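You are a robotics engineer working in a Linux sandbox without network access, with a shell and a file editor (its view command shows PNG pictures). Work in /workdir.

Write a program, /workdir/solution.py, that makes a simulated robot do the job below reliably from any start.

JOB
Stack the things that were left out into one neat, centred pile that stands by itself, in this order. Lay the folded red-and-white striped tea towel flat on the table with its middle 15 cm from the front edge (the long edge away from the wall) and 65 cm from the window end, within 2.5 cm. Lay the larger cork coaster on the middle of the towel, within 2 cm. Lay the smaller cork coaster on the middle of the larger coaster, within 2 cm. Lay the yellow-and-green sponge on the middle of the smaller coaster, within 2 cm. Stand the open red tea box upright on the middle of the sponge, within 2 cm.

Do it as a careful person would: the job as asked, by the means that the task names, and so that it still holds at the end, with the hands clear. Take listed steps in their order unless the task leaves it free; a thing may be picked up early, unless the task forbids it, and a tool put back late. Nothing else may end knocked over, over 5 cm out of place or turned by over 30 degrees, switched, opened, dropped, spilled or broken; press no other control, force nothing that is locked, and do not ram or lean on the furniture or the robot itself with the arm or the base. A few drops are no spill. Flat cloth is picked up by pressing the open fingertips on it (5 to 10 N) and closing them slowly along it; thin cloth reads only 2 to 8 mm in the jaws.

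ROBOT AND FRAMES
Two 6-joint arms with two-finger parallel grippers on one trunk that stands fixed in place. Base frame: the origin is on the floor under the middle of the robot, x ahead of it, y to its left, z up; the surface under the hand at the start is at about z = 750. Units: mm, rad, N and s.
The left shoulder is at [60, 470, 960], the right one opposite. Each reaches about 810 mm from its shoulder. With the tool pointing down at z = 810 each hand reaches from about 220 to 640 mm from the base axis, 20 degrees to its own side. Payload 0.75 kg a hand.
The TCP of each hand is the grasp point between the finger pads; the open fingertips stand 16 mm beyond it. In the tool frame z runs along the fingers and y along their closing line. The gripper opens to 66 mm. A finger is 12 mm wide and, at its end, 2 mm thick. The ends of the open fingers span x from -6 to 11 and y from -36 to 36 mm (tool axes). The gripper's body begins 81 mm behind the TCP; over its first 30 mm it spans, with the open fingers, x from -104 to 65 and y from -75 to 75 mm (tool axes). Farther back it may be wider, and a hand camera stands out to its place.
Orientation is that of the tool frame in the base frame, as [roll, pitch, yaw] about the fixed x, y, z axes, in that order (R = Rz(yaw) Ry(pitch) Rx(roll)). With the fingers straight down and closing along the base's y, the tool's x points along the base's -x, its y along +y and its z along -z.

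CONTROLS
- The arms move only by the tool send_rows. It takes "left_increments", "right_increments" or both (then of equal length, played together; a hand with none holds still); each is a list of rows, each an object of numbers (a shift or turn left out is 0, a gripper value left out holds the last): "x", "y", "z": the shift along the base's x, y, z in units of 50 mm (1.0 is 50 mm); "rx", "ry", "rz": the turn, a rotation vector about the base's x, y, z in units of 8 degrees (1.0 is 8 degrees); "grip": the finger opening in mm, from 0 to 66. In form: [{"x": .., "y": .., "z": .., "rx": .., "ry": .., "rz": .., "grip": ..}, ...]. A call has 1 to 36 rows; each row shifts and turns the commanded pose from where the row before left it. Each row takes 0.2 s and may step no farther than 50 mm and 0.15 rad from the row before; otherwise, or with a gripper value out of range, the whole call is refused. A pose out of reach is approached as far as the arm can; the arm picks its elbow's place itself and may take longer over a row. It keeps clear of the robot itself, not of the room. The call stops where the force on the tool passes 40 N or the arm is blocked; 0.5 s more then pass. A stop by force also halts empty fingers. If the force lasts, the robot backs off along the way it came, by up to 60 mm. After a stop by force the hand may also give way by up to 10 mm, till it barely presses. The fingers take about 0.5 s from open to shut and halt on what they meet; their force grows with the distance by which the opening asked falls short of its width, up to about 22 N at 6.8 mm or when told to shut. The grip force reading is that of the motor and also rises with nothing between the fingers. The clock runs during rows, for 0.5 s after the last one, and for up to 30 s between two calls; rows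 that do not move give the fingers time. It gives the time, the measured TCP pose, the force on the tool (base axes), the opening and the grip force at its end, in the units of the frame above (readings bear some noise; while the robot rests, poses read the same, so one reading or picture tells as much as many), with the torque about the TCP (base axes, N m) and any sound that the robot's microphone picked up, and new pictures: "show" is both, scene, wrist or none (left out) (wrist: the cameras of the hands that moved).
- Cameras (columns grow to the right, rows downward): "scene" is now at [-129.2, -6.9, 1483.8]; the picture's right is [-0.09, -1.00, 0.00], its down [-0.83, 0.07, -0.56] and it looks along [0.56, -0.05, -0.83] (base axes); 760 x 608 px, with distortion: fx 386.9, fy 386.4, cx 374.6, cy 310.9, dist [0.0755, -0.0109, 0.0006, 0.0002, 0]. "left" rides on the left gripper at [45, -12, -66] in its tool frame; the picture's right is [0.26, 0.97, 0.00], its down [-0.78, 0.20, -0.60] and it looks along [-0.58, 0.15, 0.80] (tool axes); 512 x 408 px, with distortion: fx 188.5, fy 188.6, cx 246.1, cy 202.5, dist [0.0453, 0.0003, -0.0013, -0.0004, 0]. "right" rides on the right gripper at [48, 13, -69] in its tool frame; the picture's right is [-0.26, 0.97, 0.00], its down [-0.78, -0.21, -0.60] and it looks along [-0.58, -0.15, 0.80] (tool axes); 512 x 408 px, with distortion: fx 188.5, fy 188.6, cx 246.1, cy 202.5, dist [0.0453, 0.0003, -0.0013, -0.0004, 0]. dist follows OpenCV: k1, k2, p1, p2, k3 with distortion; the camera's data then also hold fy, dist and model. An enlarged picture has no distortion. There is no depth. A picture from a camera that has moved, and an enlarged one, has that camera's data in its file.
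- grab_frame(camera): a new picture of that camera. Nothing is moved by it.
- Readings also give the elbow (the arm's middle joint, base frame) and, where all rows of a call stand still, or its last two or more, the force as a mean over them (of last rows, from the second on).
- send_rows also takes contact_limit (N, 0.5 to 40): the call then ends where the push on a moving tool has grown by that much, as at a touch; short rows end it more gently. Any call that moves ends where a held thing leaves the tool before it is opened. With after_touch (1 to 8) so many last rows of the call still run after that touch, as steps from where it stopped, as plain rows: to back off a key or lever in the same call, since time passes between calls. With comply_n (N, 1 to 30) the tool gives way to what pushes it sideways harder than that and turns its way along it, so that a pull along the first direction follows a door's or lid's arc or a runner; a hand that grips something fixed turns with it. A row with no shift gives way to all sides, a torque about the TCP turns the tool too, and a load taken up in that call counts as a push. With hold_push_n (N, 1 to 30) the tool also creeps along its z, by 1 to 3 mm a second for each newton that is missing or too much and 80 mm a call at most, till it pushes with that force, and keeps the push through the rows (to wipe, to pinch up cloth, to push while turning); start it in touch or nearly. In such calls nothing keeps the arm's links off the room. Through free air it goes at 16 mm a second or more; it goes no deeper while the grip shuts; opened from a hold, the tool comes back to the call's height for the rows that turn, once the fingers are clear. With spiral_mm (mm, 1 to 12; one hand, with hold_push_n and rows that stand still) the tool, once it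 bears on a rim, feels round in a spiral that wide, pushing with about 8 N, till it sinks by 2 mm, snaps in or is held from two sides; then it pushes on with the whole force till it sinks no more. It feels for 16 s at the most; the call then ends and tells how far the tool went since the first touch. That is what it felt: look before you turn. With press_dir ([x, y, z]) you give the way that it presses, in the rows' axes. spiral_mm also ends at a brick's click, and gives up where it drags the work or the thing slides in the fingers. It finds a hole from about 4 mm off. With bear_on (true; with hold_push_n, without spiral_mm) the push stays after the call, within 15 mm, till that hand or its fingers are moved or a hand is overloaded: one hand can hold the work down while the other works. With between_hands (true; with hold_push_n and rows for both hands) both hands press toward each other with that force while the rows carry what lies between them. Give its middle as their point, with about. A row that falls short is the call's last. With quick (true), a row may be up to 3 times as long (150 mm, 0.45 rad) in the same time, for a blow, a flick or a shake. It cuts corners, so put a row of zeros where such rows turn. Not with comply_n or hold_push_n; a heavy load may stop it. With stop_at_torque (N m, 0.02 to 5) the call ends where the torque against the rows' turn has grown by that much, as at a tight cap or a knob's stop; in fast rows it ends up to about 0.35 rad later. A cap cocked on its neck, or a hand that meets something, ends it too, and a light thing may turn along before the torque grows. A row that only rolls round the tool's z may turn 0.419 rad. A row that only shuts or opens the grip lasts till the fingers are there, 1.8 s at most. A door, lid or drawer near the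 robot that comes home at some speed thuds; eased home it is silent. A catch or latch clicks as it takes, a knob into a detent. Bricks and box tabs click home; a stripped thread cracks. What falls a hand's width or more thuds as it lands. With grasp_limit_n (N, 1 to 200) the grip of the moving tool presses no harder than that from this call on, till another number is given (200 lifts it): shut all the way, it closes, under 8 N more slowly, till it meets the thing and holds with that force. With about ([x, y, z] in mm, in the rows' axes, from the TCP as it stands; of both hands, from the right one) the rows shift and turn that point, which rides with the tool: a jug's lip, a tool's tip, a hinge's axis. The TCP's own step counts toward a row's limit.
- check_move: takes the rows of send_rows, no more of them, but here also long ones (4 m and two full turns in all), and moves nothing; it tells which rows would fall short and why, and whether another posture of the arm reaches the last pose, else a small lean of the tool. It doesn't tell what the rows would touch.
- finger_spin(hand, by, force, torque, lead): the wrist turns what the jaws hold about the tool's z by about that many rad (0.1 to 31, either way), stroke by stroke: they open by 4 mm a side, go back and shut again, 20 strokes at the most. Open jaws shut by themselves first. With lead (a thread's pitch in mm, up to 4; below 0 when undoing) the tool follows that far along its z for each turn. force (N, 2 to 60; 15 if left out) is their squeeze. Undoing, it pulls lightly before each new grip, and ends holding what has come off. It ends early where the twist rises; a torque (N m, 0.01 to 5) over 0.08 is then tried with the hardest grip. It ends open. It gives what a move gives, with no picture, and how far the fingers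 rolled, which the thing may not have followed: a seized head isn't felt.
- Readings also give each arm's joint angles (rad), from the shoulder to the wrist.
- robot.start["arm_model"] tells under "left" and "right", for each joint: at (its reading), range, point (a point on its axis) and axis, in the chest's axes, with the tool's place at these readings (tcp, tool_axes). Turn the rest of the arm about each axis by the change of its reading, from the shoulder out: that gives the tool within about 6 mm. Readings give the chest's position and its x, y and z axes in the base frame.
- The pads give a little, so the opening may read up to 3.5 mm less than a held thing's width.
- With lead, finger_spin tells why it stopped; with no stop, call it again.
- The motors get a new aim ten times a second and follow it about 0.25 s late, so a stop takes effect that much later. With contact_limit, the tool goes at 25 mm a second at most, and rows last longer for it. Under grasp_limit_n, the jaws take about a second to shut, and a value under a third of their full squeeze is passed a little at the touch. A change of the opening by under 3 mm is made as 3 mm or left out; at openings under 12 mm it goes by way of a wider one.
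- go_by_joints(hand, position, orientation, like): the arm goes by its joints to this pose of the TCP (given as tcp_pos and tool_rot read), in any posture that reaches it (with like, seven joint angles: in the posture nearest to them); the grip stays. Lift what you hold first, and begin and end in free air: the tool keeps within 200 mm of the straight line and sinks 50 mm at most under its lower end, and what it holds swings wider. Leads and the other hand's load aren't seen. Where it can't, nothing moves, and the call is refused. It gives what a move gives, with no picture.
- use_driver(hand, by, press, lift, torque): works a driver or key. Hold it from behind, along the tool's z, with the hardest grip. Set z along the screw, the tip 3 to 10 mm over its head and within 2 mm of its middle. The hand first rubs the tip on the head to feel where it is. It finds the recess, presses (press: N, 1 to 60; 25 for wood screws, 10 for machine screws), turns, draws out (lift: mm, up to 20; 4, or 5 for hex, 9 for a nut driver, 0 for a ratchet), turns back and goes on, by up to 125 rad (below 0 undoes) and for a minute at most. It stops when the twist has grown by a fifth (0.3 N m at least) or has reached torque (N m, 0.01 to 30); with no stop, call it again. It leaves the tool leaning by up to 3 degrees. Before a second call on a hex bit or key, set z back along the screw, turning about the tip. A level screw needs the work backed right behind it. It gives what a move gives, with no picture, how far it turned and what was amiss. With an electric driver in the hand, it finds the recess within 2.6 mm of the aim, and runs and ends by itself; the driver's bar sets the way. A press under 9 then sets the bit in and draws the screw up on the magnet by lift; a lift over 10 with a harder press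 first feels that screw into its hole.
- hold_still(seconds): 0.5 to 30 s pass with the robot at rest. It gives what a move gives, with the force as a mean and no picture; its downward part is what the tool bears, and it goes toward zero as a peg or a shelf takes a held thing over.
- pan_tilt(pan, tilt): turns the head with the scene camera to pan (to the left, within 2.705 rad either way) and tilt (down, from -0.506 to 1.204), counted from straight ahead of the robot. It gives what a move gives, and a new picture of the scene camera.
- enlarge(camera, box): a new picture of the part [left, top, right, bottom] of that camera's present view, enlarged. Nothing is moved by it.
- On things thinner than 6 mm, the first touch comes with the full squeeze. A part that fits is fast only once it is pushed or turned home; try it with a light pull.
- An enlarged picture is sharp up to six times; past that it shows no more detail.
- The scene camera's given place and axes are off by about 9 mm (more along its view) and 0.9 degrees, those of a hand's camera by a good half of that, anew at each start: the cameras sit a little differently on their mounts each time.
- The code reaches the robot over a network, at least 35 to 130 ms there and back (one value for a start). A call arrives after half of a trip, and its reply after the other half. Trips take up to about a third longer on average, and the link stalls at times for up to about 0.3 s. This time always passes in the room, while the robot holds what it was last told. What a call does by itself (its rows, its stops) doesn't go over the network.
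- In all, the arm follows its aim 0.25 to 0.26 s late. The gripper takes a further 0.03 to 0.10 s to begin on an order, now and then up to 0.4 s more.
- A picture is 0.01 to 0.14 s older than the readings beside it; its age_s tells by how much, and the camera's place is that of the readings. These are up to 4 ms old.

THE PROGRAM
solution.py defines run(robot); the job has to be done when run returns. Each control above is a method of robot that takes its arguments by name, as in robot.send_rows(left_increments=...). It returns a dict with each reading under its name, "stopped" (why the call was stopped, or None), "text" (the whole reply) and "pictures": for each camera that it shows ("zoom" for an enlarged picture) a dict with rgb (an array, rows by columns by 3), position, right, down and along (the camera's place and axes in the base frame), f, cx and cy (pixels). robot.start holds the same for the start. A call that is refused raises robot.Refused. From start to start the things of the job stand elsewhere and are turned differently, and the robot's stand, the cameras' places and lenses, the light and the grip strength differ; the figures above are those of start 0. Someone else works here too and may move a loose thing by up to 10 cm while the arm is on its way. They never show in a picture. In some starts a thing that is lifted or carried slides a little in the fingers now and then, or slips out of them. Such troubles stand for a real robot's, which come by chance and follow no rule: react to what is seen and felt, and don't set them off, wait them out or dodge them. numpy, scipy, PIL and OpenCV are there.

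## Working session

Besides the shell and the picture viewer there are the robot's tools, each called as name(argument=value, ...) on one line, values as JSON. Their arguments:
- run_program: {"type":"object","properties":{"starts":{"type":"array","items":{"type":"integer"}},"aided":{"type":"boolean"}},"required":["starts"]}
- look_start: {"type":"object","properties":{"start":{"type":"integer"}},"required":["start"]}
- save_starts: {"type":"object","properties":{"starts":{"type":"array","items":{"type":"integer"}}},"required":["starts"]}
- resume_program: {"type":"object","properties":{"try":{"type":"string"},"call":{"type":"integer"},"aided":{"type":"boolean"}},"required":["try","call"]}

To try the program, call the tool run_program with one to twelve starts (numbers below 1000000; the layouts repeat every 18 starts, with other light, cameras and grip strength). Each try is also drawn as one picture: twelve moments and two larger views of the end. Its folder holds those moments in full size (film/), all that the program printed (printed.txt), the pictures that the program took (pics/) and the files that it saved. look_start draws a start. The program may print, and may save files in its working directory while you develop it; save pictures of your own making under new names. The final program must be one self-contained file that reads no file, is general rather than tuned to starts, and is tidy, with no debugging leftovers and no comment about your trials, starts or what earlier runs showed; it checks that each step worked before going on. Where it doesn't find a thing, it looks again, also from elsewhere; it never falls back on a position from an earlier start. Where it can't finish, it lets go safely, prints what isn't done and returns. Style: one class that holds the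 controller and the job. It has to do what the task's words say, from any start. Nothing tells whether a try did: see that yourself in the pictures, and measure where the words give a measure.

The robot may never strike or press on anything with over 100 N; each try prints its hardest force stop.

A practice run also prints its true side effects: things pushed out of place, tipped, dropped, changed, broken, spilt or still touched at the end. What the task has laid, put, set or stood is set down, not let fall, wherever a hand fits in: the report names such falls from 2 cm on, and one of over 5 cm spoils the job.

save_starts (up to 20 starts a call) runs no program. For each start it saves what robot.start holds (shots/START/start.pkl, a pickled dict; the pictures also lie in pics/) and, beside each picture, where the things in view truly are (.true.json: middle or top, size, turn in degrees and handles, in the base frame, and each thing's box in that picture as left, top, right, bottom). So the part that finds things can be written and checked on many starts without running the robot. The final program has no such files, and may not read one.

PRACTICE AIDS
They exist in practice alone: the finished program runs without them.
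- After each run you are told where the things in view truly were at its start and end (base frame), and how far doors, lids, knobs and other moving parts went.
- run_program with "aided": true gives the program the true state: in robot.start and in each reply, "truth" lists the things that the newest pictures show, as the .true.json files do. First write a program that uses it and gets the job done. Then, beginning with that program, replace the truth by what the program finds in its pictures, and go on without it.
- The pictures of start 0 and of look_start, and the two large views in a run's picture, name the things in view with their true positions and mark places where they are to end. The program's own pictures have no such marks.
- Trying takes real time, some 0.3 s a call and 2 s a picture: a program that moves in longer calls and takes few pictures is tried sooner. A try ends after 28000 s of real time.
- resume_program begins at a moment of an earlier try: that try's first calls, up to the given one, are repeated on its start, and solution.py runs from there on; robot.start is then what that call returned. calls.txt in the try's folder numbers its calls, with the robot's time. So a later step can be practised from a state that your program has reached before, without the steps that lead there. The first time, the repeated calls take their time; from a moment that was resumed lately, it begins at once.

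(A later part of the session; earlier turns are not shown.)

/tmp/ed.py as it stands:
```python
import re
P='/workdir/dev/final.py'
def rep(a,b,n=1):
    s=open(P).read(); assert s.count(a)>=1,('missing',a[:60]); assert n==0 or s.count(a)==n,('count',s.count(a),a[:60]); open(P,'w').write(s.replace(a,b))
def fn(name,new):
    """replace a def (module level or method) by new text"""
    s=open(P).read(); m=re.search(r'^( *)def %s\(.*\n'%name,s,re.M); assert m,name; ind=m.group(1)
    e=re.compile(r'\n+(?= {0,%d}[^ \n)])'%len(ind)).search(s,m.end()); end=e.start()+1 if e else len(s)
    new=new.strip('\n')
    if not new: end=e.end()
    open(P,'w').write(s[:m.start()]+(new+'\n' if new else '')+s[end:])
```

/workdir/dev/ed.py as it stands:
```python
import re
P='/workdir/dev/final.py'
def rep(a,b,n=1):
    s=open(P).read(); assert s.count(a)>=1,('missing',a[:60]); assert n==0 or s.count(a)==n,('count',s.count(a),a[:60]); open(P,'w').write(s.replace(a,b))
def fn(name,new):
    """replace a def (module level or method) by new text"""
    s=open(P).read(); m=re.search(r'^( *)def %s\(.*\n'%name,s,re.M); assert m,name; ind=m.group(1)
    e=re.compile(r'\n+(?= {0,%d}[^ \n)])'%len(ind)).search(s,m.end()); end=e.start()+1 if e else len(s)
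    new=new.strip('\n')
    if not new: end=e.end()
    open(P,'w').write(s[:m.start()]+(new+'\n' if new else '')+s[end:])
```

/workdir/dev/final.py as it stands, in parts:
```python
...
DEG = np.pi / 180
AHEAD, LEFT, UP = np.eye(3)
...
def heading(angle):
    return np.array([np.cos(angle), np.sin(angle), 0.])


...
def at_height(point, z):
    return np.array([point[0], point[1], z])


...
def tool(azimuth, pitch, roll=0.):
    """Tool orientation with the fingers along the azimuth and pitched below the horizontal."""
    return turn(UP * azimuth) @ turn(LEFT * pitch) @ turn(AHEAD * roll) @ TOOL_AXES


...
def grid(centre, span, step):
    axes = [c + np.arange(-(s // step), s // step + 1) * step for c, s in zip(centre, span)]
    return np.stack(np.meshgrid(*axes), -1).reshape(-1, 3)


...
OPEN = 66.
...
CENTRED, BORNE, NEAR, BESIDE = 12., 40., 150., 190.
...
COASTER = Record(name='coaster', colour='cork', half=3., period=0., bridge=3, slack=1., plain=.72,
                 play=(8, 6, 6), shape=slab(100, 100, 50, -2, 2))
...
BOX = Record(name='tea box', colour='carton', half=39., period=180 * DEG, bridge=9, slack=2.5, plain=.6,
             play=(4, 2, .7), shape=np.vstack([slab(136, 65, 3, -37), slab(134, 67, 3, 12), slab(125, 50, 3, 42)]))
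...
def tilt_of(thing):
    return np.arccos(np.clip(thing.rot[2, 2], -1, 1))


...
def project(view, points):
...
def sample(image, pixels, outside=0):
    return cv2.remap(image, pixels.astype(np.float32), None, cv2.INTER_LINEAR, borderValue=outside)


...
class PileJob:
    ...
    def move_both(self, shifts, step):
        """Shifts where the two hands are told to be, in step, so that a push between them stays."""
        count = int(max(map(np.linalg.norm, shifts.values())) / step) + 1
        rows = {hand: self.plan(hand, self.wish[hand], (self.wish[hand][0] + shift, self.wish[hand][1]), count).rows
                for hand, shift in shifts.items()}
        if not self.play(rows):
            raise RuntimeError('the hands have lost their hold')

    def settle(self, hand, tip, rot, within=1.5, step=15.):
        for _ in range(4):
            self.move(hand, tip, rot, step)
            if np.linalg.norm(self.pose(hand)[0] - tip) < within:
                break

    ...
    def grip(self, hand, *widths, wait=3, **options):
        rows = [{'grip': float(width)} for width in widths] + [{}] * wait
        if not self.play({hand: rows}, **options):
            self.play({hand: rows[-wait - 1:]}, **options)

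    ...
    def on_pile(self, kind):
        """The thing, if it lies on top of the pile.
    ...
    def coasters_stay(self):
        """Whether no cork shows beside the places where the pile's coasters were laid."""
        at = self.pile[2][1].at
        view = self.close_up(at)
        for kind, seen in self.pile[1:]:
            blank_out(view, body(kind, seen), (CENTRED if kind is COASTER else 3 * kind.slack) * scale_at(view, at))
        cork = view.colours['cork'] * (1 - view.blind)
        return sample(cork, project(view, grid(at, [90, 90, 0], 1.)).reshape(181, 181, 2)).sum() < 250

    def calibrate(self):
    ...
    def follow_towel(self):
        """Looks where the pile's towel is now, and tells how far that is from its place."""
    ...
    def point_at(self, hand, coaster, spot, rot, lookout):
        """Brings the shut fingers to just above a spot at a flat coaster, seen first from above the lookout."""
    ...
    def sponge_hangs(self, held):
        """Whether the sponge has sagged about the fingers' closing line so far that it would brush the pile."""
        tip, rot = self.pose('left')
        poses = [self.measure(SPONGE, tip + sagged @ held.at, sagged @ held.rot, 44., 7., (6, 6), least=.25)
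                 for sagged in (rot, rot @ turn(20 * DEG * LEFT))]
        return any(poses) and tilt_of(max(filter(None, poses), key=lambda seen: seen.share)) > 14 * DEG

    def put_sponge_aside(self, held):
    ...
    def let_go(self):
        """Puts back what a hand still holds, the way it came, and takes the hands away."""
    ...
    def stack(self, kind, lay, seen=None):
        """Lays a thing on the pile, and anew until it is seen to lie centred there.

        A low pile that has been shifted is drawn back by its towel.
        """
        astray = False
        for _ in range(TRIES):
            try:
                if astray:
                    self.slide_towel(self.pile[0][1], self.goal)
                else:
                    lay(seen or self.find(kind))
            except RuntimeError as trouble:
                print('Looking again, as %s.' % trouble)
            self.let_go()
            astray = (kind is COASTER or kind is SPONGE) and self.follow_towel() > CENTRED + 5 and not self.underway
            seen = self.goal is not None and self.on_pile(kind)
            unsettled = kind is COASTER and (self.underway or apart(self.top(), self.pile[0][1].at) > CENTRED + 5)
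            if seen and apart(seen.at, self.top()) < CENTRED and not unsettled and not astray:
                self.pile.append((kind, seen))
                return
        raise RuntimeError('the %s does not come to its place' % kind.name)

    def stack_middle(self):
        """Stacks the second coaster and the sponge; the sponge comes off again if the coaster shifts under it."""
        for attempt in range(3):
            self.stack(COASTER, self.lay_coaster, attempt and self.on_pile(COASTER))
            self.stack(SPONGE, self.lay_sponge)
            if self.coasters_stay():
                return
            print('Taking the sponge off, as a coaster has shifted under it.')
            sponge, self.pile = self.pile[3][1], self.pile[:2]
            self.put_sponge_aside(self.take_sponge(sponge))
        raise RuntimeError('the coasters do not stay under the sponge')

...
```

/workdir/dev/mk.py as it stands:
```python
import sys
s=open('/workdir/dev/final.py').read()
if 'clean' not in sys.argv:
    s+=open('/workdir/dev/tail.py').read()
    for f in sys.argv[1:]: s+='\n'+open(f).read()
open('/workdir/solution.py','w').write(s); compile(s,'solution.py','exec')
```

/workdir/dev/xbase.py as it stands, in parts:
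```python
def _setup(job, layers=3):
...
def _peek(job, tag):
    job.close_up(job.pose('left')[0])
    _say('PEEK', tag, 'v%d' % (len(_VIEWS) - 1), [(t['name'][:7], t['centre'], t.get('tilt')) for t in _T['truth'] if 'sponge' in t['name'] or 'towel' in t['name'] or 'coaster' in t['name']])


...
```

View /workdir/pics/s.png

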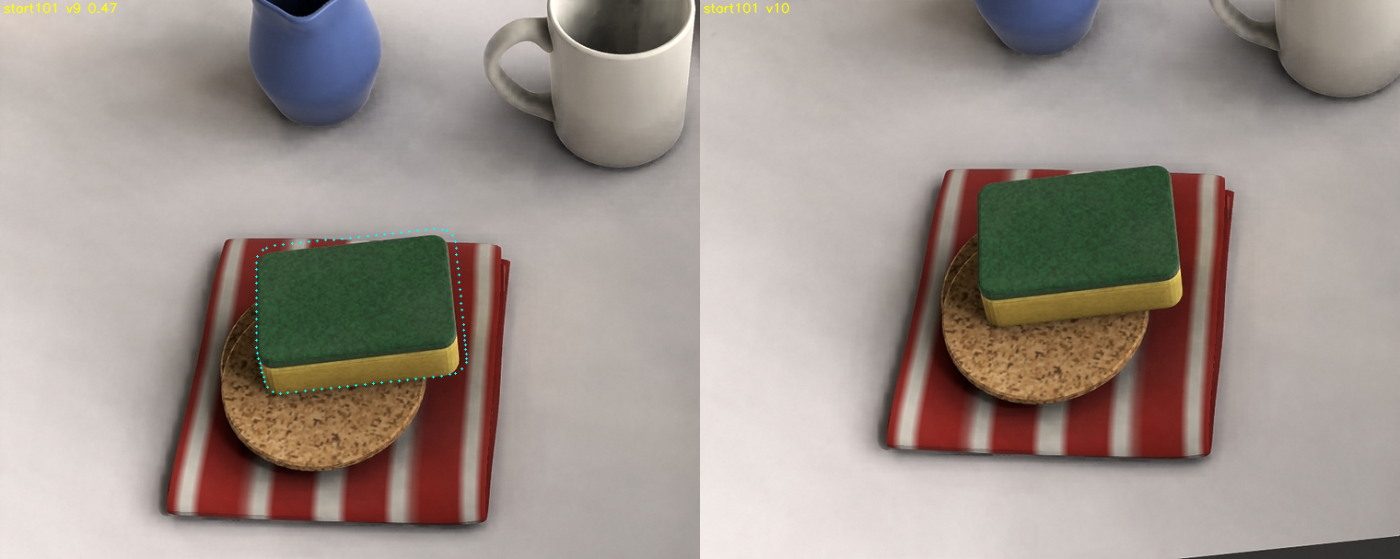

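```bash
cd /workdir; cat > dev/x13.py <<'E'
def EXPERIMENT(job):
    """The upper coaster is pushed aside unknown to the program."""
    _setup(job)
    up = job.pile[2][1]; way = heading(-115 * DEG); rot = tool(-30 * DEG, 75 * DEG)
    start = up.at - 64 * way
    job.point_at('left', up, start, rot, up.at - 30 * heading(-30 * DEG))
    job.settle('left', at_height(start, 774.), rot, 1., step=4.)
    job.move_both({'left': way * PUSH}, 4.); job.move_both({'left': 30 * UP - 8 * way}, 6.)
    job.let_go(); job.grip('left', OPEN); _peek(job, 'pushed')
    stack, n = job.stack, [0]
    def skip(*a):
        n[0] += 1
        if n[0] > 1: stack(*a)
    job.stack = skip
    job.stack_middle()
    job.stack(BOX, job.lay_box); print('stay', job.coasters_stay(), job.follow_towel())
PUSH = 48
E
python3 dev/mk.py dev/xbase.py dev/x13.py
```

```text
(no output)
```

resume_program(try="067_start98", call=83, aided=true)

```text
start 98: the program ran to its end; ended at 400 s after 207 calls; force stops 0; side effects: none; picture: runs/076_start98/film.png
truly, at the start (base frame, mm): folded tea towel middle [312.0, 232.0, 758.0], turned -93.0 degrees; table top [630.0, 150.0, 750.0], turned -90.0 degrees; coaster middle [550.0, -100.0, 848.0], turned -90.0 degrees; coaster middle [600.0, 70.0, 853.0], turned -90.0 degrees; sponge middle [468.0, 344.0, 766.0]; tea box middle [299.0, -278.0, 789.0], turned -90.0 degrees; mug middle [560.0, -82.0, 797.0], turned 90.0 degrees; milk jug middle [618.0, 70.0, 800.0], turned 0.0 degrees
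truly, at the end (base frame, mm): folded tea towel middle [401.0, 57.0, 758.0], turned -92.0 degrees; table top [630.0, 150.0, 750.0], turned -90.0 degrees; coaster middle [395.0, 57.0, 769.0], turned -76.0 degrees; coaster middle [402.0, 58.0, 775.0], turned -87.0 degrees; sponge middle [405.0, 55.0, 794.0]; tea box middle [404.0, 53.0, 849.0], turned -93.0 degrees; mug middle [570.0, 445.0, 797.0], turned 110.0 degrees; paper straw middle [573.0, 631.0, 858.0], turned -84.0 degrees; tall glass middle [590.0, 550.0, 825.0], turned -90.0 degrees; paper straw middle [585.0, 635.0, 858.0], turned -50.0 degrees; paper straw middle [545.0, 680.0, 858.0], turned 145.0 degrees; paper straw middle [593.0, 641.0, 858.0], turned -37.0 degrees; paper straw middle [552.0, 686.0, 858.0], turned 134.0 degrees; cocoa biscuit middle [605.0, -459.0, 761.0], turned -90.0 degrees; paper straw middle [598.0, 671.0, 858.0], turned 15.0 degrees; pint glass middle [570.0, 661.0, 825.0], turned -90.0 degrees
Taking the sponge off, as a coaster has shifted under it.
stay True 4.403833892580117
```

```bash
cd /workdir; grep "PEEK\|^==\|!!\|measure coaster" runs/076_start98/log.txt | cut -c1-190 | head -60
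```

```text
== let_go
== point_at left <[408. 42.7 775.5] yaw 0 tilt 0.0> [435.1 100.7 775.5]
== let_go
PEEK pushed v11 [('folded ', [400.0, 53.0, 758.0], 0), ('coaster', [394.0, 57.0, 770.0], 0), ('coaster', [394.0, 29.0, 776.0], 0), ('sponge', [468.0, 344.0, 766.0], None)]
== lay_sponge <[473.4 333.9 766. ] yaw 90 tilt 0.0 sup 1.00 sh 1.00>
== take_sponge <[473.4 333.9 766. ] yaw 90 tilt 0.1 sup 0.99 sh 0.99>
== lower left sponge <[-32.3 11.4 -0.6] yaw 134 tilt 166.1>
== release_sponge <[-33.4 8.3 -0.9] yaw 130 tilt 158.8>
== let_go
== take_sponge <[411.1 40.7 794.6] yaw 88 tilt 0.1 sup 0.99 sh 0.99>
== let_go
 v29 measure coaster exp [324. 28.1 882.1] None TRUE [395.0, 30.0, 776.0] yaw -89.0 tilt 0
 v30 measure coaster exp [591.2 -465.8 804. ] None TRUE [395.0, 30.0, 776.0] yaw -89.0 tilt 0
 v31 measure coaster exp [650.8 342.8 836.4] None TRUE [394.0, 56.0, 770.0] yaw -76.0 tilt 0
 v32 measure coaster exp [408. 42.7 775.5] <[400.5 20.1 775.5] yaw -3 tilt 0.0 sup 0.96 sh 0.50> TRUE [395.0, 30.0, 776.0] yaw -89.0 tilt 0
 v33 measure coaster exp [408. 42.7 775.5] None TRUE [395.0, 30.0, 776.0] yaw -89.0 tilt 0
== lay_coaster <[400.5 20.1 775.5] yaw -3 tilt 0.0 sup 0.96 sh 0.50>
== lay_fallen_coaster <[400.5 20.1 775.5] yaw -3 tilt 0.0 sup 0.96 sh 0.50>
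== lay_flat_coaster <[400.5 20.1 775.5] yaw -3 tilt 0.0 sup 0.96 sh 0.50>
 v37 measure coaster exp [400.5 20.1 775.5] <[400.6 20. 775.5] yaw 11 tilt 0.0 sup 0.98 sh 0.50> TRUE [395.0, 30.0, 776.0] yaw -89.0 tilt 0
== clasp_coaster <[400.6 20. 775.5] yaw 11 tilt 0.0 sup 0.98 sh 0.50> l out [0. 1.] z [0. -37.5 -92.7] w 12 r out [0. -1.] z [19.3 37.5 -90.7] w 12
== point_at left <[400.6 20. 775.5] yaw 11 tilt 0.0 sup 0.98 sh 0.50> [400.6 82. 775.5]
== point_at right <[400.6 20. 775.5] yaw 11 tilt 0.0 sup 0.98 sh 0.50> [400.6 -42. 775.5]
== let_go
 v44 measure coaster exp [598.5 -469.1 798.8] None TRUE [402.0, 58.0, 776.0] yaw -88.0 tilt 0
 v45 measure coaster exp [656.4 344.7 831.6] None TRUE [402.0, 58.0, 776.0] yaw -88.0 tilt 0
 v46 measure coaster exp [408. 42.7 775.5] <[396.4 46.8 775.5] yaw 4 tilt 0.0 sup 0.88 sh 0.37> TRUE [402.0, 58.0, 776.0] yaw -88.0 tilt 0
 v47 measure coaster exp [408. 42.7 775.5] <[403.4 47.5 775.6] yaw 0 tilt 0.1 sup 1.00 sh 1.00> TRUE [402.0, 58.0, 776.0] yaw -88.0 tilt 0
== lay_sponge <[413.2 234.2 766. ] yaw 89 tilt 0.0 sup 0.99 sh 0.99>
== take_sponge <[413.1 234.2 766.1] yaw 89 tilt 0.1 sup 0.99 sh 0.99>
== lower left sponge <[-31.6 12.9 1.7] yaw 134 tilt 166.3>
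== release_sponge <[-34.9 6.4 -0. ] yaw 129 tilt 156.5>
== let_go
== lay_box <[306. -289.3 788.7] yaw 90 tilt 0.0 sup 0.82 sh 0.82>
== lower right tea box <[7. -28.8 15.1] yaw 180 tilt 152.0>
== let_go
```

```bash
cd /workdir; cp dev/final.py dev/final_v9.py
python3 dev/mk.py; ls runs/067_start102/pics | grep png | sed -n 22,50p | tr '\n' ' '
```

```text
038_zoom.png 043_left.png 045_left.png 048_left.png 055_zoom.png 060_zoom.png 069_zoom.png 070_zoom.png 071_scene.png 072_zoom.png 077_left.png 079_left.png 081_left.png 092_zoom.png 093_scene.png 094_zoom.png 095_zoom.png 096_scene.png 097_zoom.png 098_zoom.png 099_scene.png 100_zoom.png 101_zoom.png 102_zoom.png 103_zoom.png 106_left.png 110_left.png 115_right.png 118_right.png 
```

View /workdir/runs/067_start102/film.png

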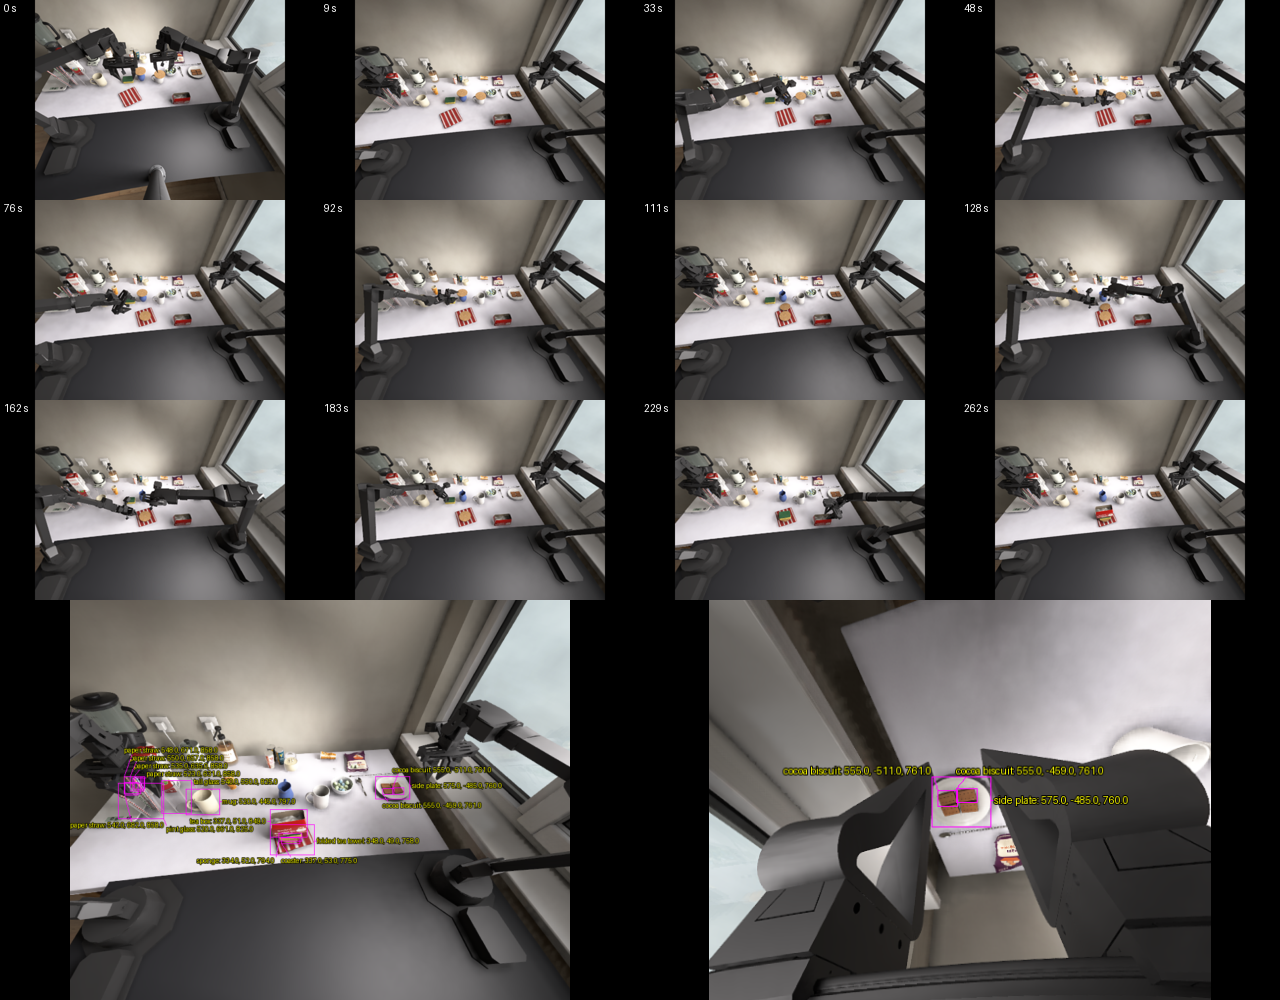

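run_program(starts=[104,105,111,113,115,119])

```text
start 104: the program ran to its end; ended at 204 s after 149 calls; force stops 0; side effects: none; picture: runs/077_start104/film.png
truly, at the start (base frame, mm): folded tea towel middle [411.0, 143.0, 758.0], turned -120.0 degrees; table top [630.0, 150.0, 750.0], turned -90.0 degrees; coaster middle [550.0, -100.0, 848.0], turned -90.0 degrees; coaster middle [600.0, 70.0, 853.0], turned -90.0 degrees; sponge middle [601.0, 173.0, 766.0]; tea box middle [348.0, -162.0, 789.0], turned -90.0 degrees; mug middle [560.0, -82.0, 797.0], turned 90.0 degrees; blue ice cream ball middle [613.0, -220.0, 779.0], turned -10.0 degrees; green ice cream ball middle [631.0, -188.0, 779.0], turned -50.0 degrees; milk jug middle [618.0, 70.0, 800.0], turned 0.0 degrees; blue ice cream ball middle [630.0, -208.0, 767.0], turned 110.0 degrees; small bowl middle [650.0, -220.0, 773.0], turned -90.0 degrees; green ice cream ball middle [668.0, -188.0, 779.0], turned -90.0 degrees; green ice cream ball middle [650.0, -220.0, 767.0], turned -90.0 degrees; green ice cream ball middle [649.0, -245.0, 767.0], turned -50.0 degrees; green ice cream ball middle [671.0, -208.0, 767.0], turned 30.0 degrees
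truly, at the end (base frame, mm): folded tea towel middle [395.0, 48.0, 758.0], turned -111.0 degrees; table top [630.0, 150.0, 750.0], turned -90.0 degrees; coaster middle [392.0, 51.0, 769.0], turned -75.0 degrees; coaster middle [398.0, 53.0, 775.0], turned -90.0 degrees; sponge middle [396.0, 51.0, 794.0]; tea box middle [401.0, 46.0, 849.0], turned -90.0 degrees; mug middle [570.0, 445.0, 797.0], turned 110.0 degrees; tall glass middle [590.0, 550.0, 825.0], turned -90.0 degrees; paper straw middle [545.0, 680.0, 858.0], turned 145.0 degrees; paper straw middle [552.0, 686.0, 858.0], turned 134.0 degrees; cocoa biscuit middle [605.0, -459.0, 761.0], turned -90.0 degrees; cocoa biscuit middle [605.0, -511.0, 761.0], turned -86.0 degrees; pint glass middle [569.0, 661.0, 825.0], turned -90.0 degrees; paper straw middle [592.0, 682.0, 858.0], turned 48.0 degrees; side plate middle [625.0, -485.0, 760.0], turned -90.0 degrees; cocoa biscuit middle [645.0, -459.0, 761.0], turned -94.0 degrees
The pile stands.

start 105: the program ran to its end; ended at 218 s after 149 calls; force stops 0; side effects: none; picture: runs/077_start105/film.png
truly, at the start (base frame, mm): folded tea towel middle [378.0, 381.0, 758.0], turned 174.0 degrees; table top [680.0, 150.0, 750.0], turned -90.0 degrees; coaster middle [600.0, -100.0, 848.0], turned -90.0 degrees; coaster middle [650.0, 70.0, 853.0], turned -90.0 degrees; sponge middle [558.0, 227.0, 766.0]; tea box middle [349.0, -275.0, 789.0], turned -90.0 degrees; mug middle [610.0, -82.0, 797.0], turned 90.0 degrees; mug middle [620.0, 445.0, 797.0], turned 110.0 degrees; milk jug middle [668.0, 70.0, 800.0], turned 0.0 degrees; blue ice cream ball middle [663.0, -220.0, 779.0], turned -10.0 degrees; green ice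 cream ball middle [681.0, -188.0, 779.0], turned -50.0 degrees; tall glass middle [640.0, 550.0, 825.0], turned -90.0 degrees; blue ice cream ball middle [680.0, -208.0, 767.0], turned 110.0 degrees
truly, at the end (base frame, mm): folded tea towel middle [449.0, 50.0, 758.0], turned 179.0 degrees; table top [680.0, 150.0, 750.0], turned -90.0 degrees; coaster middle [444.0, 54.0, 769.0], turned -80.0 degrees; coaster middle [444.0, 52.0, 775.0], turned -93.0 degrees; sponge middle [444.0, 48.0, 794.0]; tea box middle [444.0, 48.0, 849.0], turned -95.0 degrees; window handle middle [296.0, -699.0, 1287.0], turned to 0.0 degrees (shut 0.0, open 90.0); mug middle [620.0, 445.0, 797.0], turned 110.0 degrees; paper straw middle [595.0, 680.0, 858.0], turned 145.0 degrees; tall glass middle [640.0, 550.0, 825.0], turned -90.0 degrees
truly, parts that move: window handle turns from 0 (shut) to 90 (open) degrees: 0 at the start, 0 to 0 on the way, 0 at the end
The pile stands.

start 111: the program ran to its end; ended at 219 s after 154 calls; force stops 0; side effects: none; picture: runs/077_start111/film.png
truly, at the start (base frame, mm): folded tea towel middle [375.0, 234.0, 758.0], turned -168.0 degrees; table top [630.0, 150.0, 750.0], turned -90.0 degrees; coaster middle [550.0, -100.0, 848.0], turned -90.0 degrees; coaster middle [600.0, 70.0, 853.0], turned -90.0 degrees; sponge middle [616.0, 193.0, 766.0]; tea box middle [370.0, -247.0, 789.0], turned -90.0 degrees; mug middle [560.0, -82.0, 797.0], turned 90.0 degrees; blue ice cream ball middle [613.0, -220.0, 779.0], turned -10.0 degrees; green ice cream ball middle [631.0, -188.0, 779.0], turned -50.0 degrees; blue ice cream ball middle [630.0, -208.0, 767.0], turned 110.0 degrees; milk jug middle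 [618.0, 70.0, 800.0], turned 0.0 degrees; green ice cream ball middle [628.0, -233.0, 767.0], turned 150.0 degrees; small bowl middle [650.0, -220.0, 773.0], turned -90.0 degrees; green ice cream ball middle [650.0, -220.0, 767.0], turned -90.0 degrees; green ice cream ball middle [668.0, -188.0, 779.0], turned -90.0 degrees; green ice cream ball middle [649.0, -245.0, 767.0], turned -50.0 degrees
truly, at the end (base frame, mm): folded tea towel middle [398.0, 47.0, 758.0], turned 180.0 degrees; table top [630.0, 150.0, 750.0], turned -90.0 degrees; coaster middle [397.0, 47.0, 769.0], turned -76.0 degrees; coaster middle [399.0, 45.0, 775.0], turned -90.0 degrees; sponge middle [401.0, 44.0, 794.0]; tea box middle [399.0, 43.0, 849.0], turned -85.0 degrees; mug middle [570.0, 445.0, 797.0], turned 110.0 degrees; tall glass middle [590.0, 550.0, 825.0], turned -90.0 degrees; paper straw middle [545.0, 680.0, 858.0], turned 145.0 degrees; cocoa biscuit middle [605.0, -459.0, 761.0], turned -90.0 degrees; pint glass middle [569.0, 661.0, 825.0], turned -90.0 degrees; paper straw middle [598.0, 671.0, 858.0], turned 15.0 degrees; cocoa biscuit middle [605.0, -511.0, 761.0], turned -86.0 degrees; paper straw middle [592.0, 682.0, 858.0], turned 48.0 degrees; side plate middle [625.0, -485.0, 760.0], turned -90.0 degrees; cocoa biscuit middle [645.0, -459.0, 761.0], turned -94.0 degrees
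truly, parts that move: window handle turns from 0 (shut) to 90 (open) degrees: 0 at the start, 0 to 0 on the way, 0 at the end; syrup pump slides from 0 (shut) to 13 (open) mm: -0 at the start, -0 to -0 on the way, -0 at the end
The pile stands.

start 113: the program ran to its end; ended at 221 s after 149 calls; force stops 0; side effects: none; picture: runs/077_start113/film.png
truly, at the start (base frame, mm): folded tea towel middle [350.0, 365.0, 758.0], turned -118.0 degrees; table top [630.0, 150.0, 750.0], turned -90.0 degrees; coaster middle [550.0, -100.0, 848.0], turned -90.0 degrees; coaster middle [600.0, 70.0, 853.0], turned -90.0 degrees; sponge middle [595.0, 218.0, 766.0]; tea box middle [369.0, -362.0, 789.0], turned -90.0 degrees; mug middle [560.0, -82.0, 797.0], turned 90.0 degrees; blue ice cream ball middle [613.0, -220.0, 779.0], turned -10.0 degrees; green ice cream ball middle [631.0, -188.0, 779.0], turned -50.0 degrees; milk jug middle [618.0, 70.0, 800.0], turned 0.0 degrees; blue ice cream ball middle [630.0, -208.0, 767.0], turned 110.0 degrees; small bowl middle [650.0, -220.0, 773.0], turned -90.0 degrees; green ice cream ball middle [668.0, -188.0, 779.0], turned -90.0 degrees; green ice cream ball middle [650.0, -221.0, 767.0], turned -90.0 degrees; green ice cream ball middle [649.0, -245.0, 767.0], turned -50.0 degrees; green ice cream ball middle [671.0, -208.0, 767.0], turned 30.0 degrees
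truly, at the end (base frame, mm): folded tea towel middle [401.0, 49.0, 758.0], turned -97.0 degrees; table top [630.0, 150.0, 750.0], turned -90.0 degrees; coaster middle [399.0, 48.0, 769.0], turned -76.0 degrees; coaster middle [406.0, 44.0, 775.0], turned -92.0 degrees; sponge middle [409.0, 44.0, 794.0]; tea box middle [412.0, 44.0, 849.0], turned -85.0 degrees; mug middle [570.0, 445.0, 797.0], turned 110.0 degrees; tall glass middle [590.0, 550.0, 825.0], turned -90.0 degrees; cocoa biscuit middle [605.0, -459.0, 761.0], turned -90.0 degrees; pint glass middle [570.0, 661.0, 825.0], turned -90.0 degrees; paper straw middle [598.0, 671.0, 858.0], turned 15.0 degrees; paper straw middle [592.0, 682.0, 858.0], turned 48.0 degrees; cocoa biscuit middle [605.0, -511.0, 761.0], turned -86.0 degrees; side plate middle [625.0, -485.0, 760.0], turned -90.0 degrees
truly, parts that move: syrup pump slides from 0 (shut) to 13 (open) mm: -0 at the start, -0 to -0 on the way, -0 at the end
The pile stands.

start 115: the program ran to its end; ended at 214 s after 150 calls; force stops 0; side effects: none; picture: runs/077_start115/film.png
truly, at the start (base frame, mm): folded tea towel middle [370.0, 250.0, 758.0], turned -90.0 degrees; table top [630.0, 150.0, 750.0], turned -90.0 degrees; coaster middle [550.0, -100.0, 848.0], turned -90.0 degrees; coaster middle [600.0, 70.0, 853.0], turned -90.0 degrees; sponge middle [593.0, 177.0, 766.0]; tea box middle [421.0, -113.0, 789.0], turned -90.0 degrees; milk jug middle [618.0, 70.0, 800.0], turned 0.0 degrees; mug middle [560.0, -82.0, 797.0], turned 90.0 degrees; mug middle [570.0, 445.0, 797.0], turned 110.0 degrees; opened yoghurt bottle middle [715.0, 350.0, 799.0], turned 80.0 degrees
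truly, at the end (base frame, mm): folded tea towel middle [401.0, 52.0, 758.0], turned -90.0 degrees; table top [630.0, 150.0, 750.0], turned -90.0 degrees; coaster middle [397.0, 52.0, 769.0], turned -76.0 degrees; coaster middle [401.0, 50.0, 775.0], turned -91.0 degrees; sponge middle [404.0, 50.0, 794.0]; tea box middle [410.0, 50.0, 849.0], turned -87.0 degrees; mug middle [570.0, 445.0, 797.0], turned 110.0 degrees; tall glass middle [590.0, 550.0, 825.0], turned -90.0 degrees; cocoa biscuit middle [605.0, -459.0, 761.0], turned -90.0 degrees; cocoa biscuit middle [605.0, -511.0, 761.0], turned -86.0 degrees; pint glass middle [570.0, 661.0, 825.0], turned -90.0 degrees; paper straw middle [598.0, 671.0, 858.0], turned 15.0 degrees; paper straw middle [592.0, 682.0, 858.0], turned 48.0 degrees; side plate middle [625.0, -485.0, 760.0], turned -90.0 degrees; cocoa biscuit middle [645.0, -459.0, 761.0], turned -94.0 degrees
The pile stands.

start 119: the program ran to its end; ended at 204 s after 148 calls; force stops 0; side effects: none; picture: runs/077_start119/film.png
truly, at the start (base frame, mm): folded tea towel middle [283.0, 327.0, 758.0], turned 88.0 degrees; table top [580.0, 150.0, 750.0], turned -90.0 degrees; coaster middle [500.0, -100.0, 848.0], turned -90.0 degrees; coaster middle [550.0, 70.0, 853.0], turned -90.0 degrees; sponge middle [599.0, 202.0, 766.0]; tea box middle [312.0, -275.0, 789.0], turned -90.0 degrees; mug middle [510.0, -82.0, 797.0], turned 90.0 degrees; blue ice cream ball middle [563.0, -220.0, 779.0], turned -10.0 degrees; green ice cream ball middle [581.0, -188.0, 779.0], turned -50.0 degrees; blue ice cream ball middle [580.0, -208.0, 767.0], turned 110.0 degrees; milk jug middle [568.0, 70.0, 800.0], turned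 0.0 degrees; green ice cream ball middle [578.0, -233.0, 767.0], turned 150.0 degrees; small bowl middle [600.0, -220.0, 773.0], turned -90.0 degrees; green ice cream ball middle [618.0, -188.0, 779.0], turned -90.0 degrees; green ice cream ball middle [600.0, -220.0, 767.0], turned -90.0 degrees; green ice cream ball middle [599.0, -245.0, 767.0], turned -50.0 degrees
truly, at the end (base frame, mm): folded tea towel middle [350.0, 50.0, 758.0], turned 88.0 degrees; table top [580.0, 150.0, 750.0], turned -90.0 degrees; coaster middle [350.0, 50.0, 769.0], turned -74.0 degrees; coaster middle [351.0, 47.0, 775.0], turned -89.0 degrees; sponge middle [351.0, 44.0, 794.0]; tea box middle [353.0, 42.0, 849.0], turned -86.0 degrees; mug middle [520.0, 445.0, 797.0], turned 110.0 degrees; paper straw middle [523.0, 631.0, 858.0], turned -84.0 degrees; tall glass middle [540.0, 550.0, 825.0], turned -90.0 degrees; paper straw middle [535.0, 635.0, 858.0], turned -50.0 degrees; cocoa biscuit middle [555.0, -459.0, 761.0], turned -90.0 degrees; paper straw middle [550.0, 657.0, 858.0], turned -14.0 degrees; cocoa biscuit middle [555.0, -511.0, 761.0], turned -86.0 degrees; paper straw middle [548.0, 671.0, 858.0], turned 15.0 degrees; paper straw middle [542.0, 682.0, 858.0], turned 48.0 degrees; pint glass middle [520.0, 661.0, 825.0], turned -90.0 degrees
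truly, parts that move: syrup pump slides from 0 (shut) to 13 (open) mm: -0 at the start, -0 to -0 on the way, -0 at the end
The pile stands.
```

```bash
cd /workdir; for s in 104 105 111 113 115 119; do echo "-- $s"; sed -n '/== take_sponge/,/== release_sponge/p' runs/077_start$s/log.txt | grep "measure sponge\|grip l .* op [23]\|STOP" | sed 's/exp \[[^]]*\]//; s/F \[[^]]*\]//; s/; the commanded.*//' | cut -c1-110; done
```

```text
-- 104
 #95 grip l [584.5 205.1 757.9]  op 37.2 3.2 [27 54 60 1 56 -24]
 v40 measure sponge  <[393.5 238.6 819.7] yaw 84 tilt 7.4 sup 0.89 sh 0.54> 
 v41 measure sponge  <[396.8 239.7 815.8] yaw 84 tilt 7.7 sup 0.88 sh 0.54> 
 v42 measure sponge  <[390.6 47.3 817.9] yaw 83 tilt 9.5 sup 0.86 sh 0.46> 
 v43 measure sponge  <[393.4 56.2 807.8] yaw 90 tilt 0.9 sup 0.99 sh 0.52> 
-- 105
 #95 grip l [555.4 203.8 756.8]  op 37.1 2.6 [35 51 67 -15 58 85]
 STOP stopped in row 1 (left hand): the held thing left the tool
 #97 grip l [555.8 203.9 756.8]  op 31.3 3.8 [35 51 67 -15 58 85]
 v40 measure sponge  <[453.8 244.8 832.8] yaw 6 tilt 6.8 sup 0.80 sh 0.46> 
 v41 measure sponge  <[467.3 248.6 821.1] yaw 8 tilt 30.0 sup 0.70 sh 0.37> 
 v42 measure sponge  <[449.3 64.2 823.9] yaw -84 tilt 4.3 sup 0.84 sh 0.62> 
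 v43 measure sponge  <[457.4 60.9 805.8] yaw -88 tilt 1.8 sup 0.84 sh 0.67> 
-- 111
 STOP stopped in row 3 (left hand): the held thing left the tool
 #97 grip l [596.3 223.1 756.9]  op 37.3 3.4 [25 53 61 2 52 -29]
 v40 measure sponge  <[395. 235.6 826.7] yaw 84 tilt 6.3 sup 0.92 sh 0.55> 
 v41 measure sponge  <[398. 236.7 823.1] yaw 84 tilt 6.9 sup 0.92 sh 0.55> 
 v42 measure sponge  <[394.8 46.8 819.9] yaw 82 tilt 7.9 sup 0.94 sh 0.45> 
 v43 measure sponge  <[397. 47.7 808.6] yaw 89 tilt 1.5 sup 0.99 sh 0.45> 
-- 113
 STOP stopped in row 3 (left hand): the held thing left the tool
 #94 grip l [584.8 234.9 758.6]  op 36.5 3.2 [22 46 76 6 43 -25]
 v39 measure sponge  <[415.4 224. 825.9] yaw 84 tilt 6.5 sup 0.92 sh 0.54> 
 v40 measure sponge  <[418.5 224.8 822.4] yaw 84 tilt 7.1 sup 0.91 sh 0.54> 
 v41 measure sponge  <[414.8 38.4 819.8] yaw 82 tilt 6.0 sup 0.98 sh 0.45> 
 v42 measure sponge  <[414.4 34.1 809.5] yaw 91 tilt 3.5 sup 1.00 sh 0.41> 
-- 115
 STOP stopped in row 3 (left hand): the held thing left the tool
 #97 grip l [581.7 193.2 757.5]  op 36.5 3.5 [25 51 66 6 51 -26]
 v40 measure sponge  <[406.8 225.9 826. ] yaw 83 tilt 6.0 sup 0.90 sh 0.54> 
 v41 measure sponge  <[409.7 226.8 822.7] yaw 83 tilt 6.5 sup 0.89 sh 0.54> 
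 v42 measure sponge  <[405.2 36.2 819.6] yaw 82 tilt 7.3 sup 0.92 sh 0.45> 
 v43 measure sponge  <[404. 36.5 806.2] yaw 91 tilt 1.1 sup 1.00 sh 0.49> 
-- 119
 #98 grip l [581.6 232.8 757.9]  op 36.6 3.4 [24 50 68 3 50 -28]
 v43 measure sponge  <[349.1 233.4 821.9] yaw 85 tilt 3.8 sup 0.86 sh 0.54> 
 v44 measure sponge  <[350.8 234. 819.8] yaw 85 tilt 4.9 sup 0.87 sh 0.54> 
 v45 measure sponge  <[346.5 43.6 819. ] yaw 84 tilt 4.7 sup 0.96 sh 0.49> 
 v46 measure sponge  <[347.1 49.4 805.6] yaw 90 tilt 0.3 sup 1.00 sh 0.53> 
```

```bash
cd /workdir/dev; cat > /tmp/e.py <<'E'
from ed import *
rep("""        return any(poses) and tilt_of(max(filter(None, poses), key=lambda seen: seen.share)) > 14 * DEG
""", """        best = max(filter(None, poses), key=lambda seen: seen.share - tilt_of(seen) / 10, default=None)
        return best is not None and tilt_of(best) > 14 * DEG
""")
rep("""        for attempt in range(3):
            self.stack(COASTER, self.lay_coaster, attempt and self.on_pile(COASTER))
""", """        for attempt in range(3):
            self.stack(COASTER, self.lay_coaster, self.on_pile(COASTER) if attempt else None)
""")
rep("""        \"\"\"Lays a thing on the pile, and anew until it is seen to lie centred there.
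""", """        \"\"\"Lays a thing on the pile, from where it was seen or is found, and anew until it lies centred there.
""")
rep("""        cork = view.colours['cork'] * (1 - view.blind)
        return sample(cork, project(view, grid(at, [90, 90, 0], 1.)).reshape(181, 181, 2)).sum() < 250
""", """        square_millimetres = project(view, grid(at, [90, 90, 0], 1.)).reshape(181, 181, 2)
        return sample(view.colours['cork'] * (1 - view.blind), square_millimetres).sum() < 250
""")
E
PYTHONPATH=. python3 /tmp/e.py; cd ..; python3 dev/mk.py clean; cp dev/final.py dev/final_v9.py; awk 'length>120{print FILENAME": "FNR}' solution.py
python3 - <<'E'
import ast,re
s=open('/workdir/solution.py').read(); t=ast.parse(s)
names=[n.name for n in ast.walk(t) if isinstance(n,(ast.FunctionDef,ast.ClassDef))]+[x.id for n in t.body if isinstance(n,ast.Assign) for tt in n.targets for x in ast.walk(tt) if isinstance(x,ast.Name)]
print('unused:',[n for n in names if len(re.findall(r'\b%s\b'%n,s))<2], 'lines',s.count('\n'))
print([w for w in ('open(','truth','pickle','trial','start 0','debug') if w in s])
E
diff dev/final_v8.py solution.py | grep '^>' | cut -c3-
```

```text
unused: ['__init__'] lines 1288
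[]
CENTRED, BORNE, NEAR, BESIDE = 12., 40., 150., 190.
    def measure_lying(self, kind, rough, rise=.5):
        """A thing that lies flat, or None. Near the pile, the sponge may also rest on its edge."""
        on_edge = kind is SPONGE and self.pile and apart(rough.at, self.top()) < NEAR
        return self.measure(kind, rough.at, rough.rot, 12., *((15., (8, 8)) if on_edge else (rise,)))

                seen = self.measure_fallen(rough) if fallen else self.measure_lying(kind, rough, rise)
    def coasters_stay(self):
        """Whether no cork shows beside the places where the pile's coasters were laid."""
        at = self.pile[2][1].at
        view = self.close_up(at)
        for kind, seen in self.pile[1:]:
            blank_out(view, body(kind, seen), (CENTRED if kind is COASTER else 3 * kind.slack) * scale_at(view, at))
        square_millimetres = project(view, grid(at, [90, 90, 0], 1.)).reshape(181, 181, 2)
        return sample(view.colours['cork'] * (1 - view.blind), square_millimetres).sum() < 250

        x, y, z = tip + rot @ held.at - self.top()
        lane, side = np.copysign([max(abs(y), BESIDE), BESIDE], y)
        low, high = z + 28, kind.half + 26
        way = [(x, y, low), (0, lane, low), (0, side, low), (0, side, high)]
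        for leg, place in enumerate(way if np.hypot(x, y) > NEAR else [(x, y, high)]):
            self.move(hand, self.top() + place - turned @ held.at, turned, step=12., free=False)
    def sponge_hangs(self, held):
        """Whether the sponge has sagged about the fingers' closing line so far that it would brush the pile."""
        tip, rot = self.pose('left')
        poses = [self.measure(SPONGE, tip + sagged @ held.at, sagged @ held.rot, 44., 7., (6, 6), least=.25)
                 for sagged in (rot, rot @ turn(20 * DEG * LEFT))]
        best = max(filter(None, poses), key=lambda seen: seen.share - tilt_of(seen) / 10, default=None)
        return best is not None and tilt_of(best) > 14 * DEG

    def put_sponge_aside(self, held):
        """Lays the held sponge on the table beside the pile."""
        tip, rot = self.pose('left')
        middle = tip + rot @ held.at
        lifted, beside = at_height(middle, self.top()[2] + SPONGE.half + 26), self.top() + BESIDE * LEFT
        way = [at_height(beside, TABLE + SPONGE.half), at_height(beside, lifted[2]), lifted]
        self.trail = [(place - rot @ held.at, rot) for place in way]
        self.let_go()

        sponge = self.measure_lying(SPONGE, sponge) or sponge
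        if self.sponge_hangs(held):
            self.put_sponge_aside(held)
            raise RuntimeError('the sponge has sagged in the fingers')
    def stack(self, kind, lay, seen=None):
        """Lays a thing on the pile, from where it was seen or is found, and anew until it lies centred there.
        astray = False
    def stack_middle(self):
        """Stacks the second coaster and the sponge; the sponge comes off again if the coaster shifts under it."""
        for attempt in range(3):
            self.stack(COASTER, self.lay_coaster, self.on_pile(COASTER) if attempt else None)
            self.stack(SPONGE, self.lay_sponge)
            if self.coasters_stay():
                return
            print('Taking the sponge off, as a coaster has shifted under it.')
            sponge, self.pile = self.pile[3][1], self.pile[:2]
            self.put_sponge_aside(self.take_sponge(sponge))
        raise RuntimeError('the coasters do not stay under the sponge')

            self.stack(TOWEL, self.lay_towel)
            self.stack(COASTER, self.lay_coaster)
            self.stack_middle()
            self.stack(BOX, self.lay_box)
            if self.follow_towel() > CENTRED + 10 or not self.coasters_stay():
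                raise RuntimeError('the pile has shifted')
```

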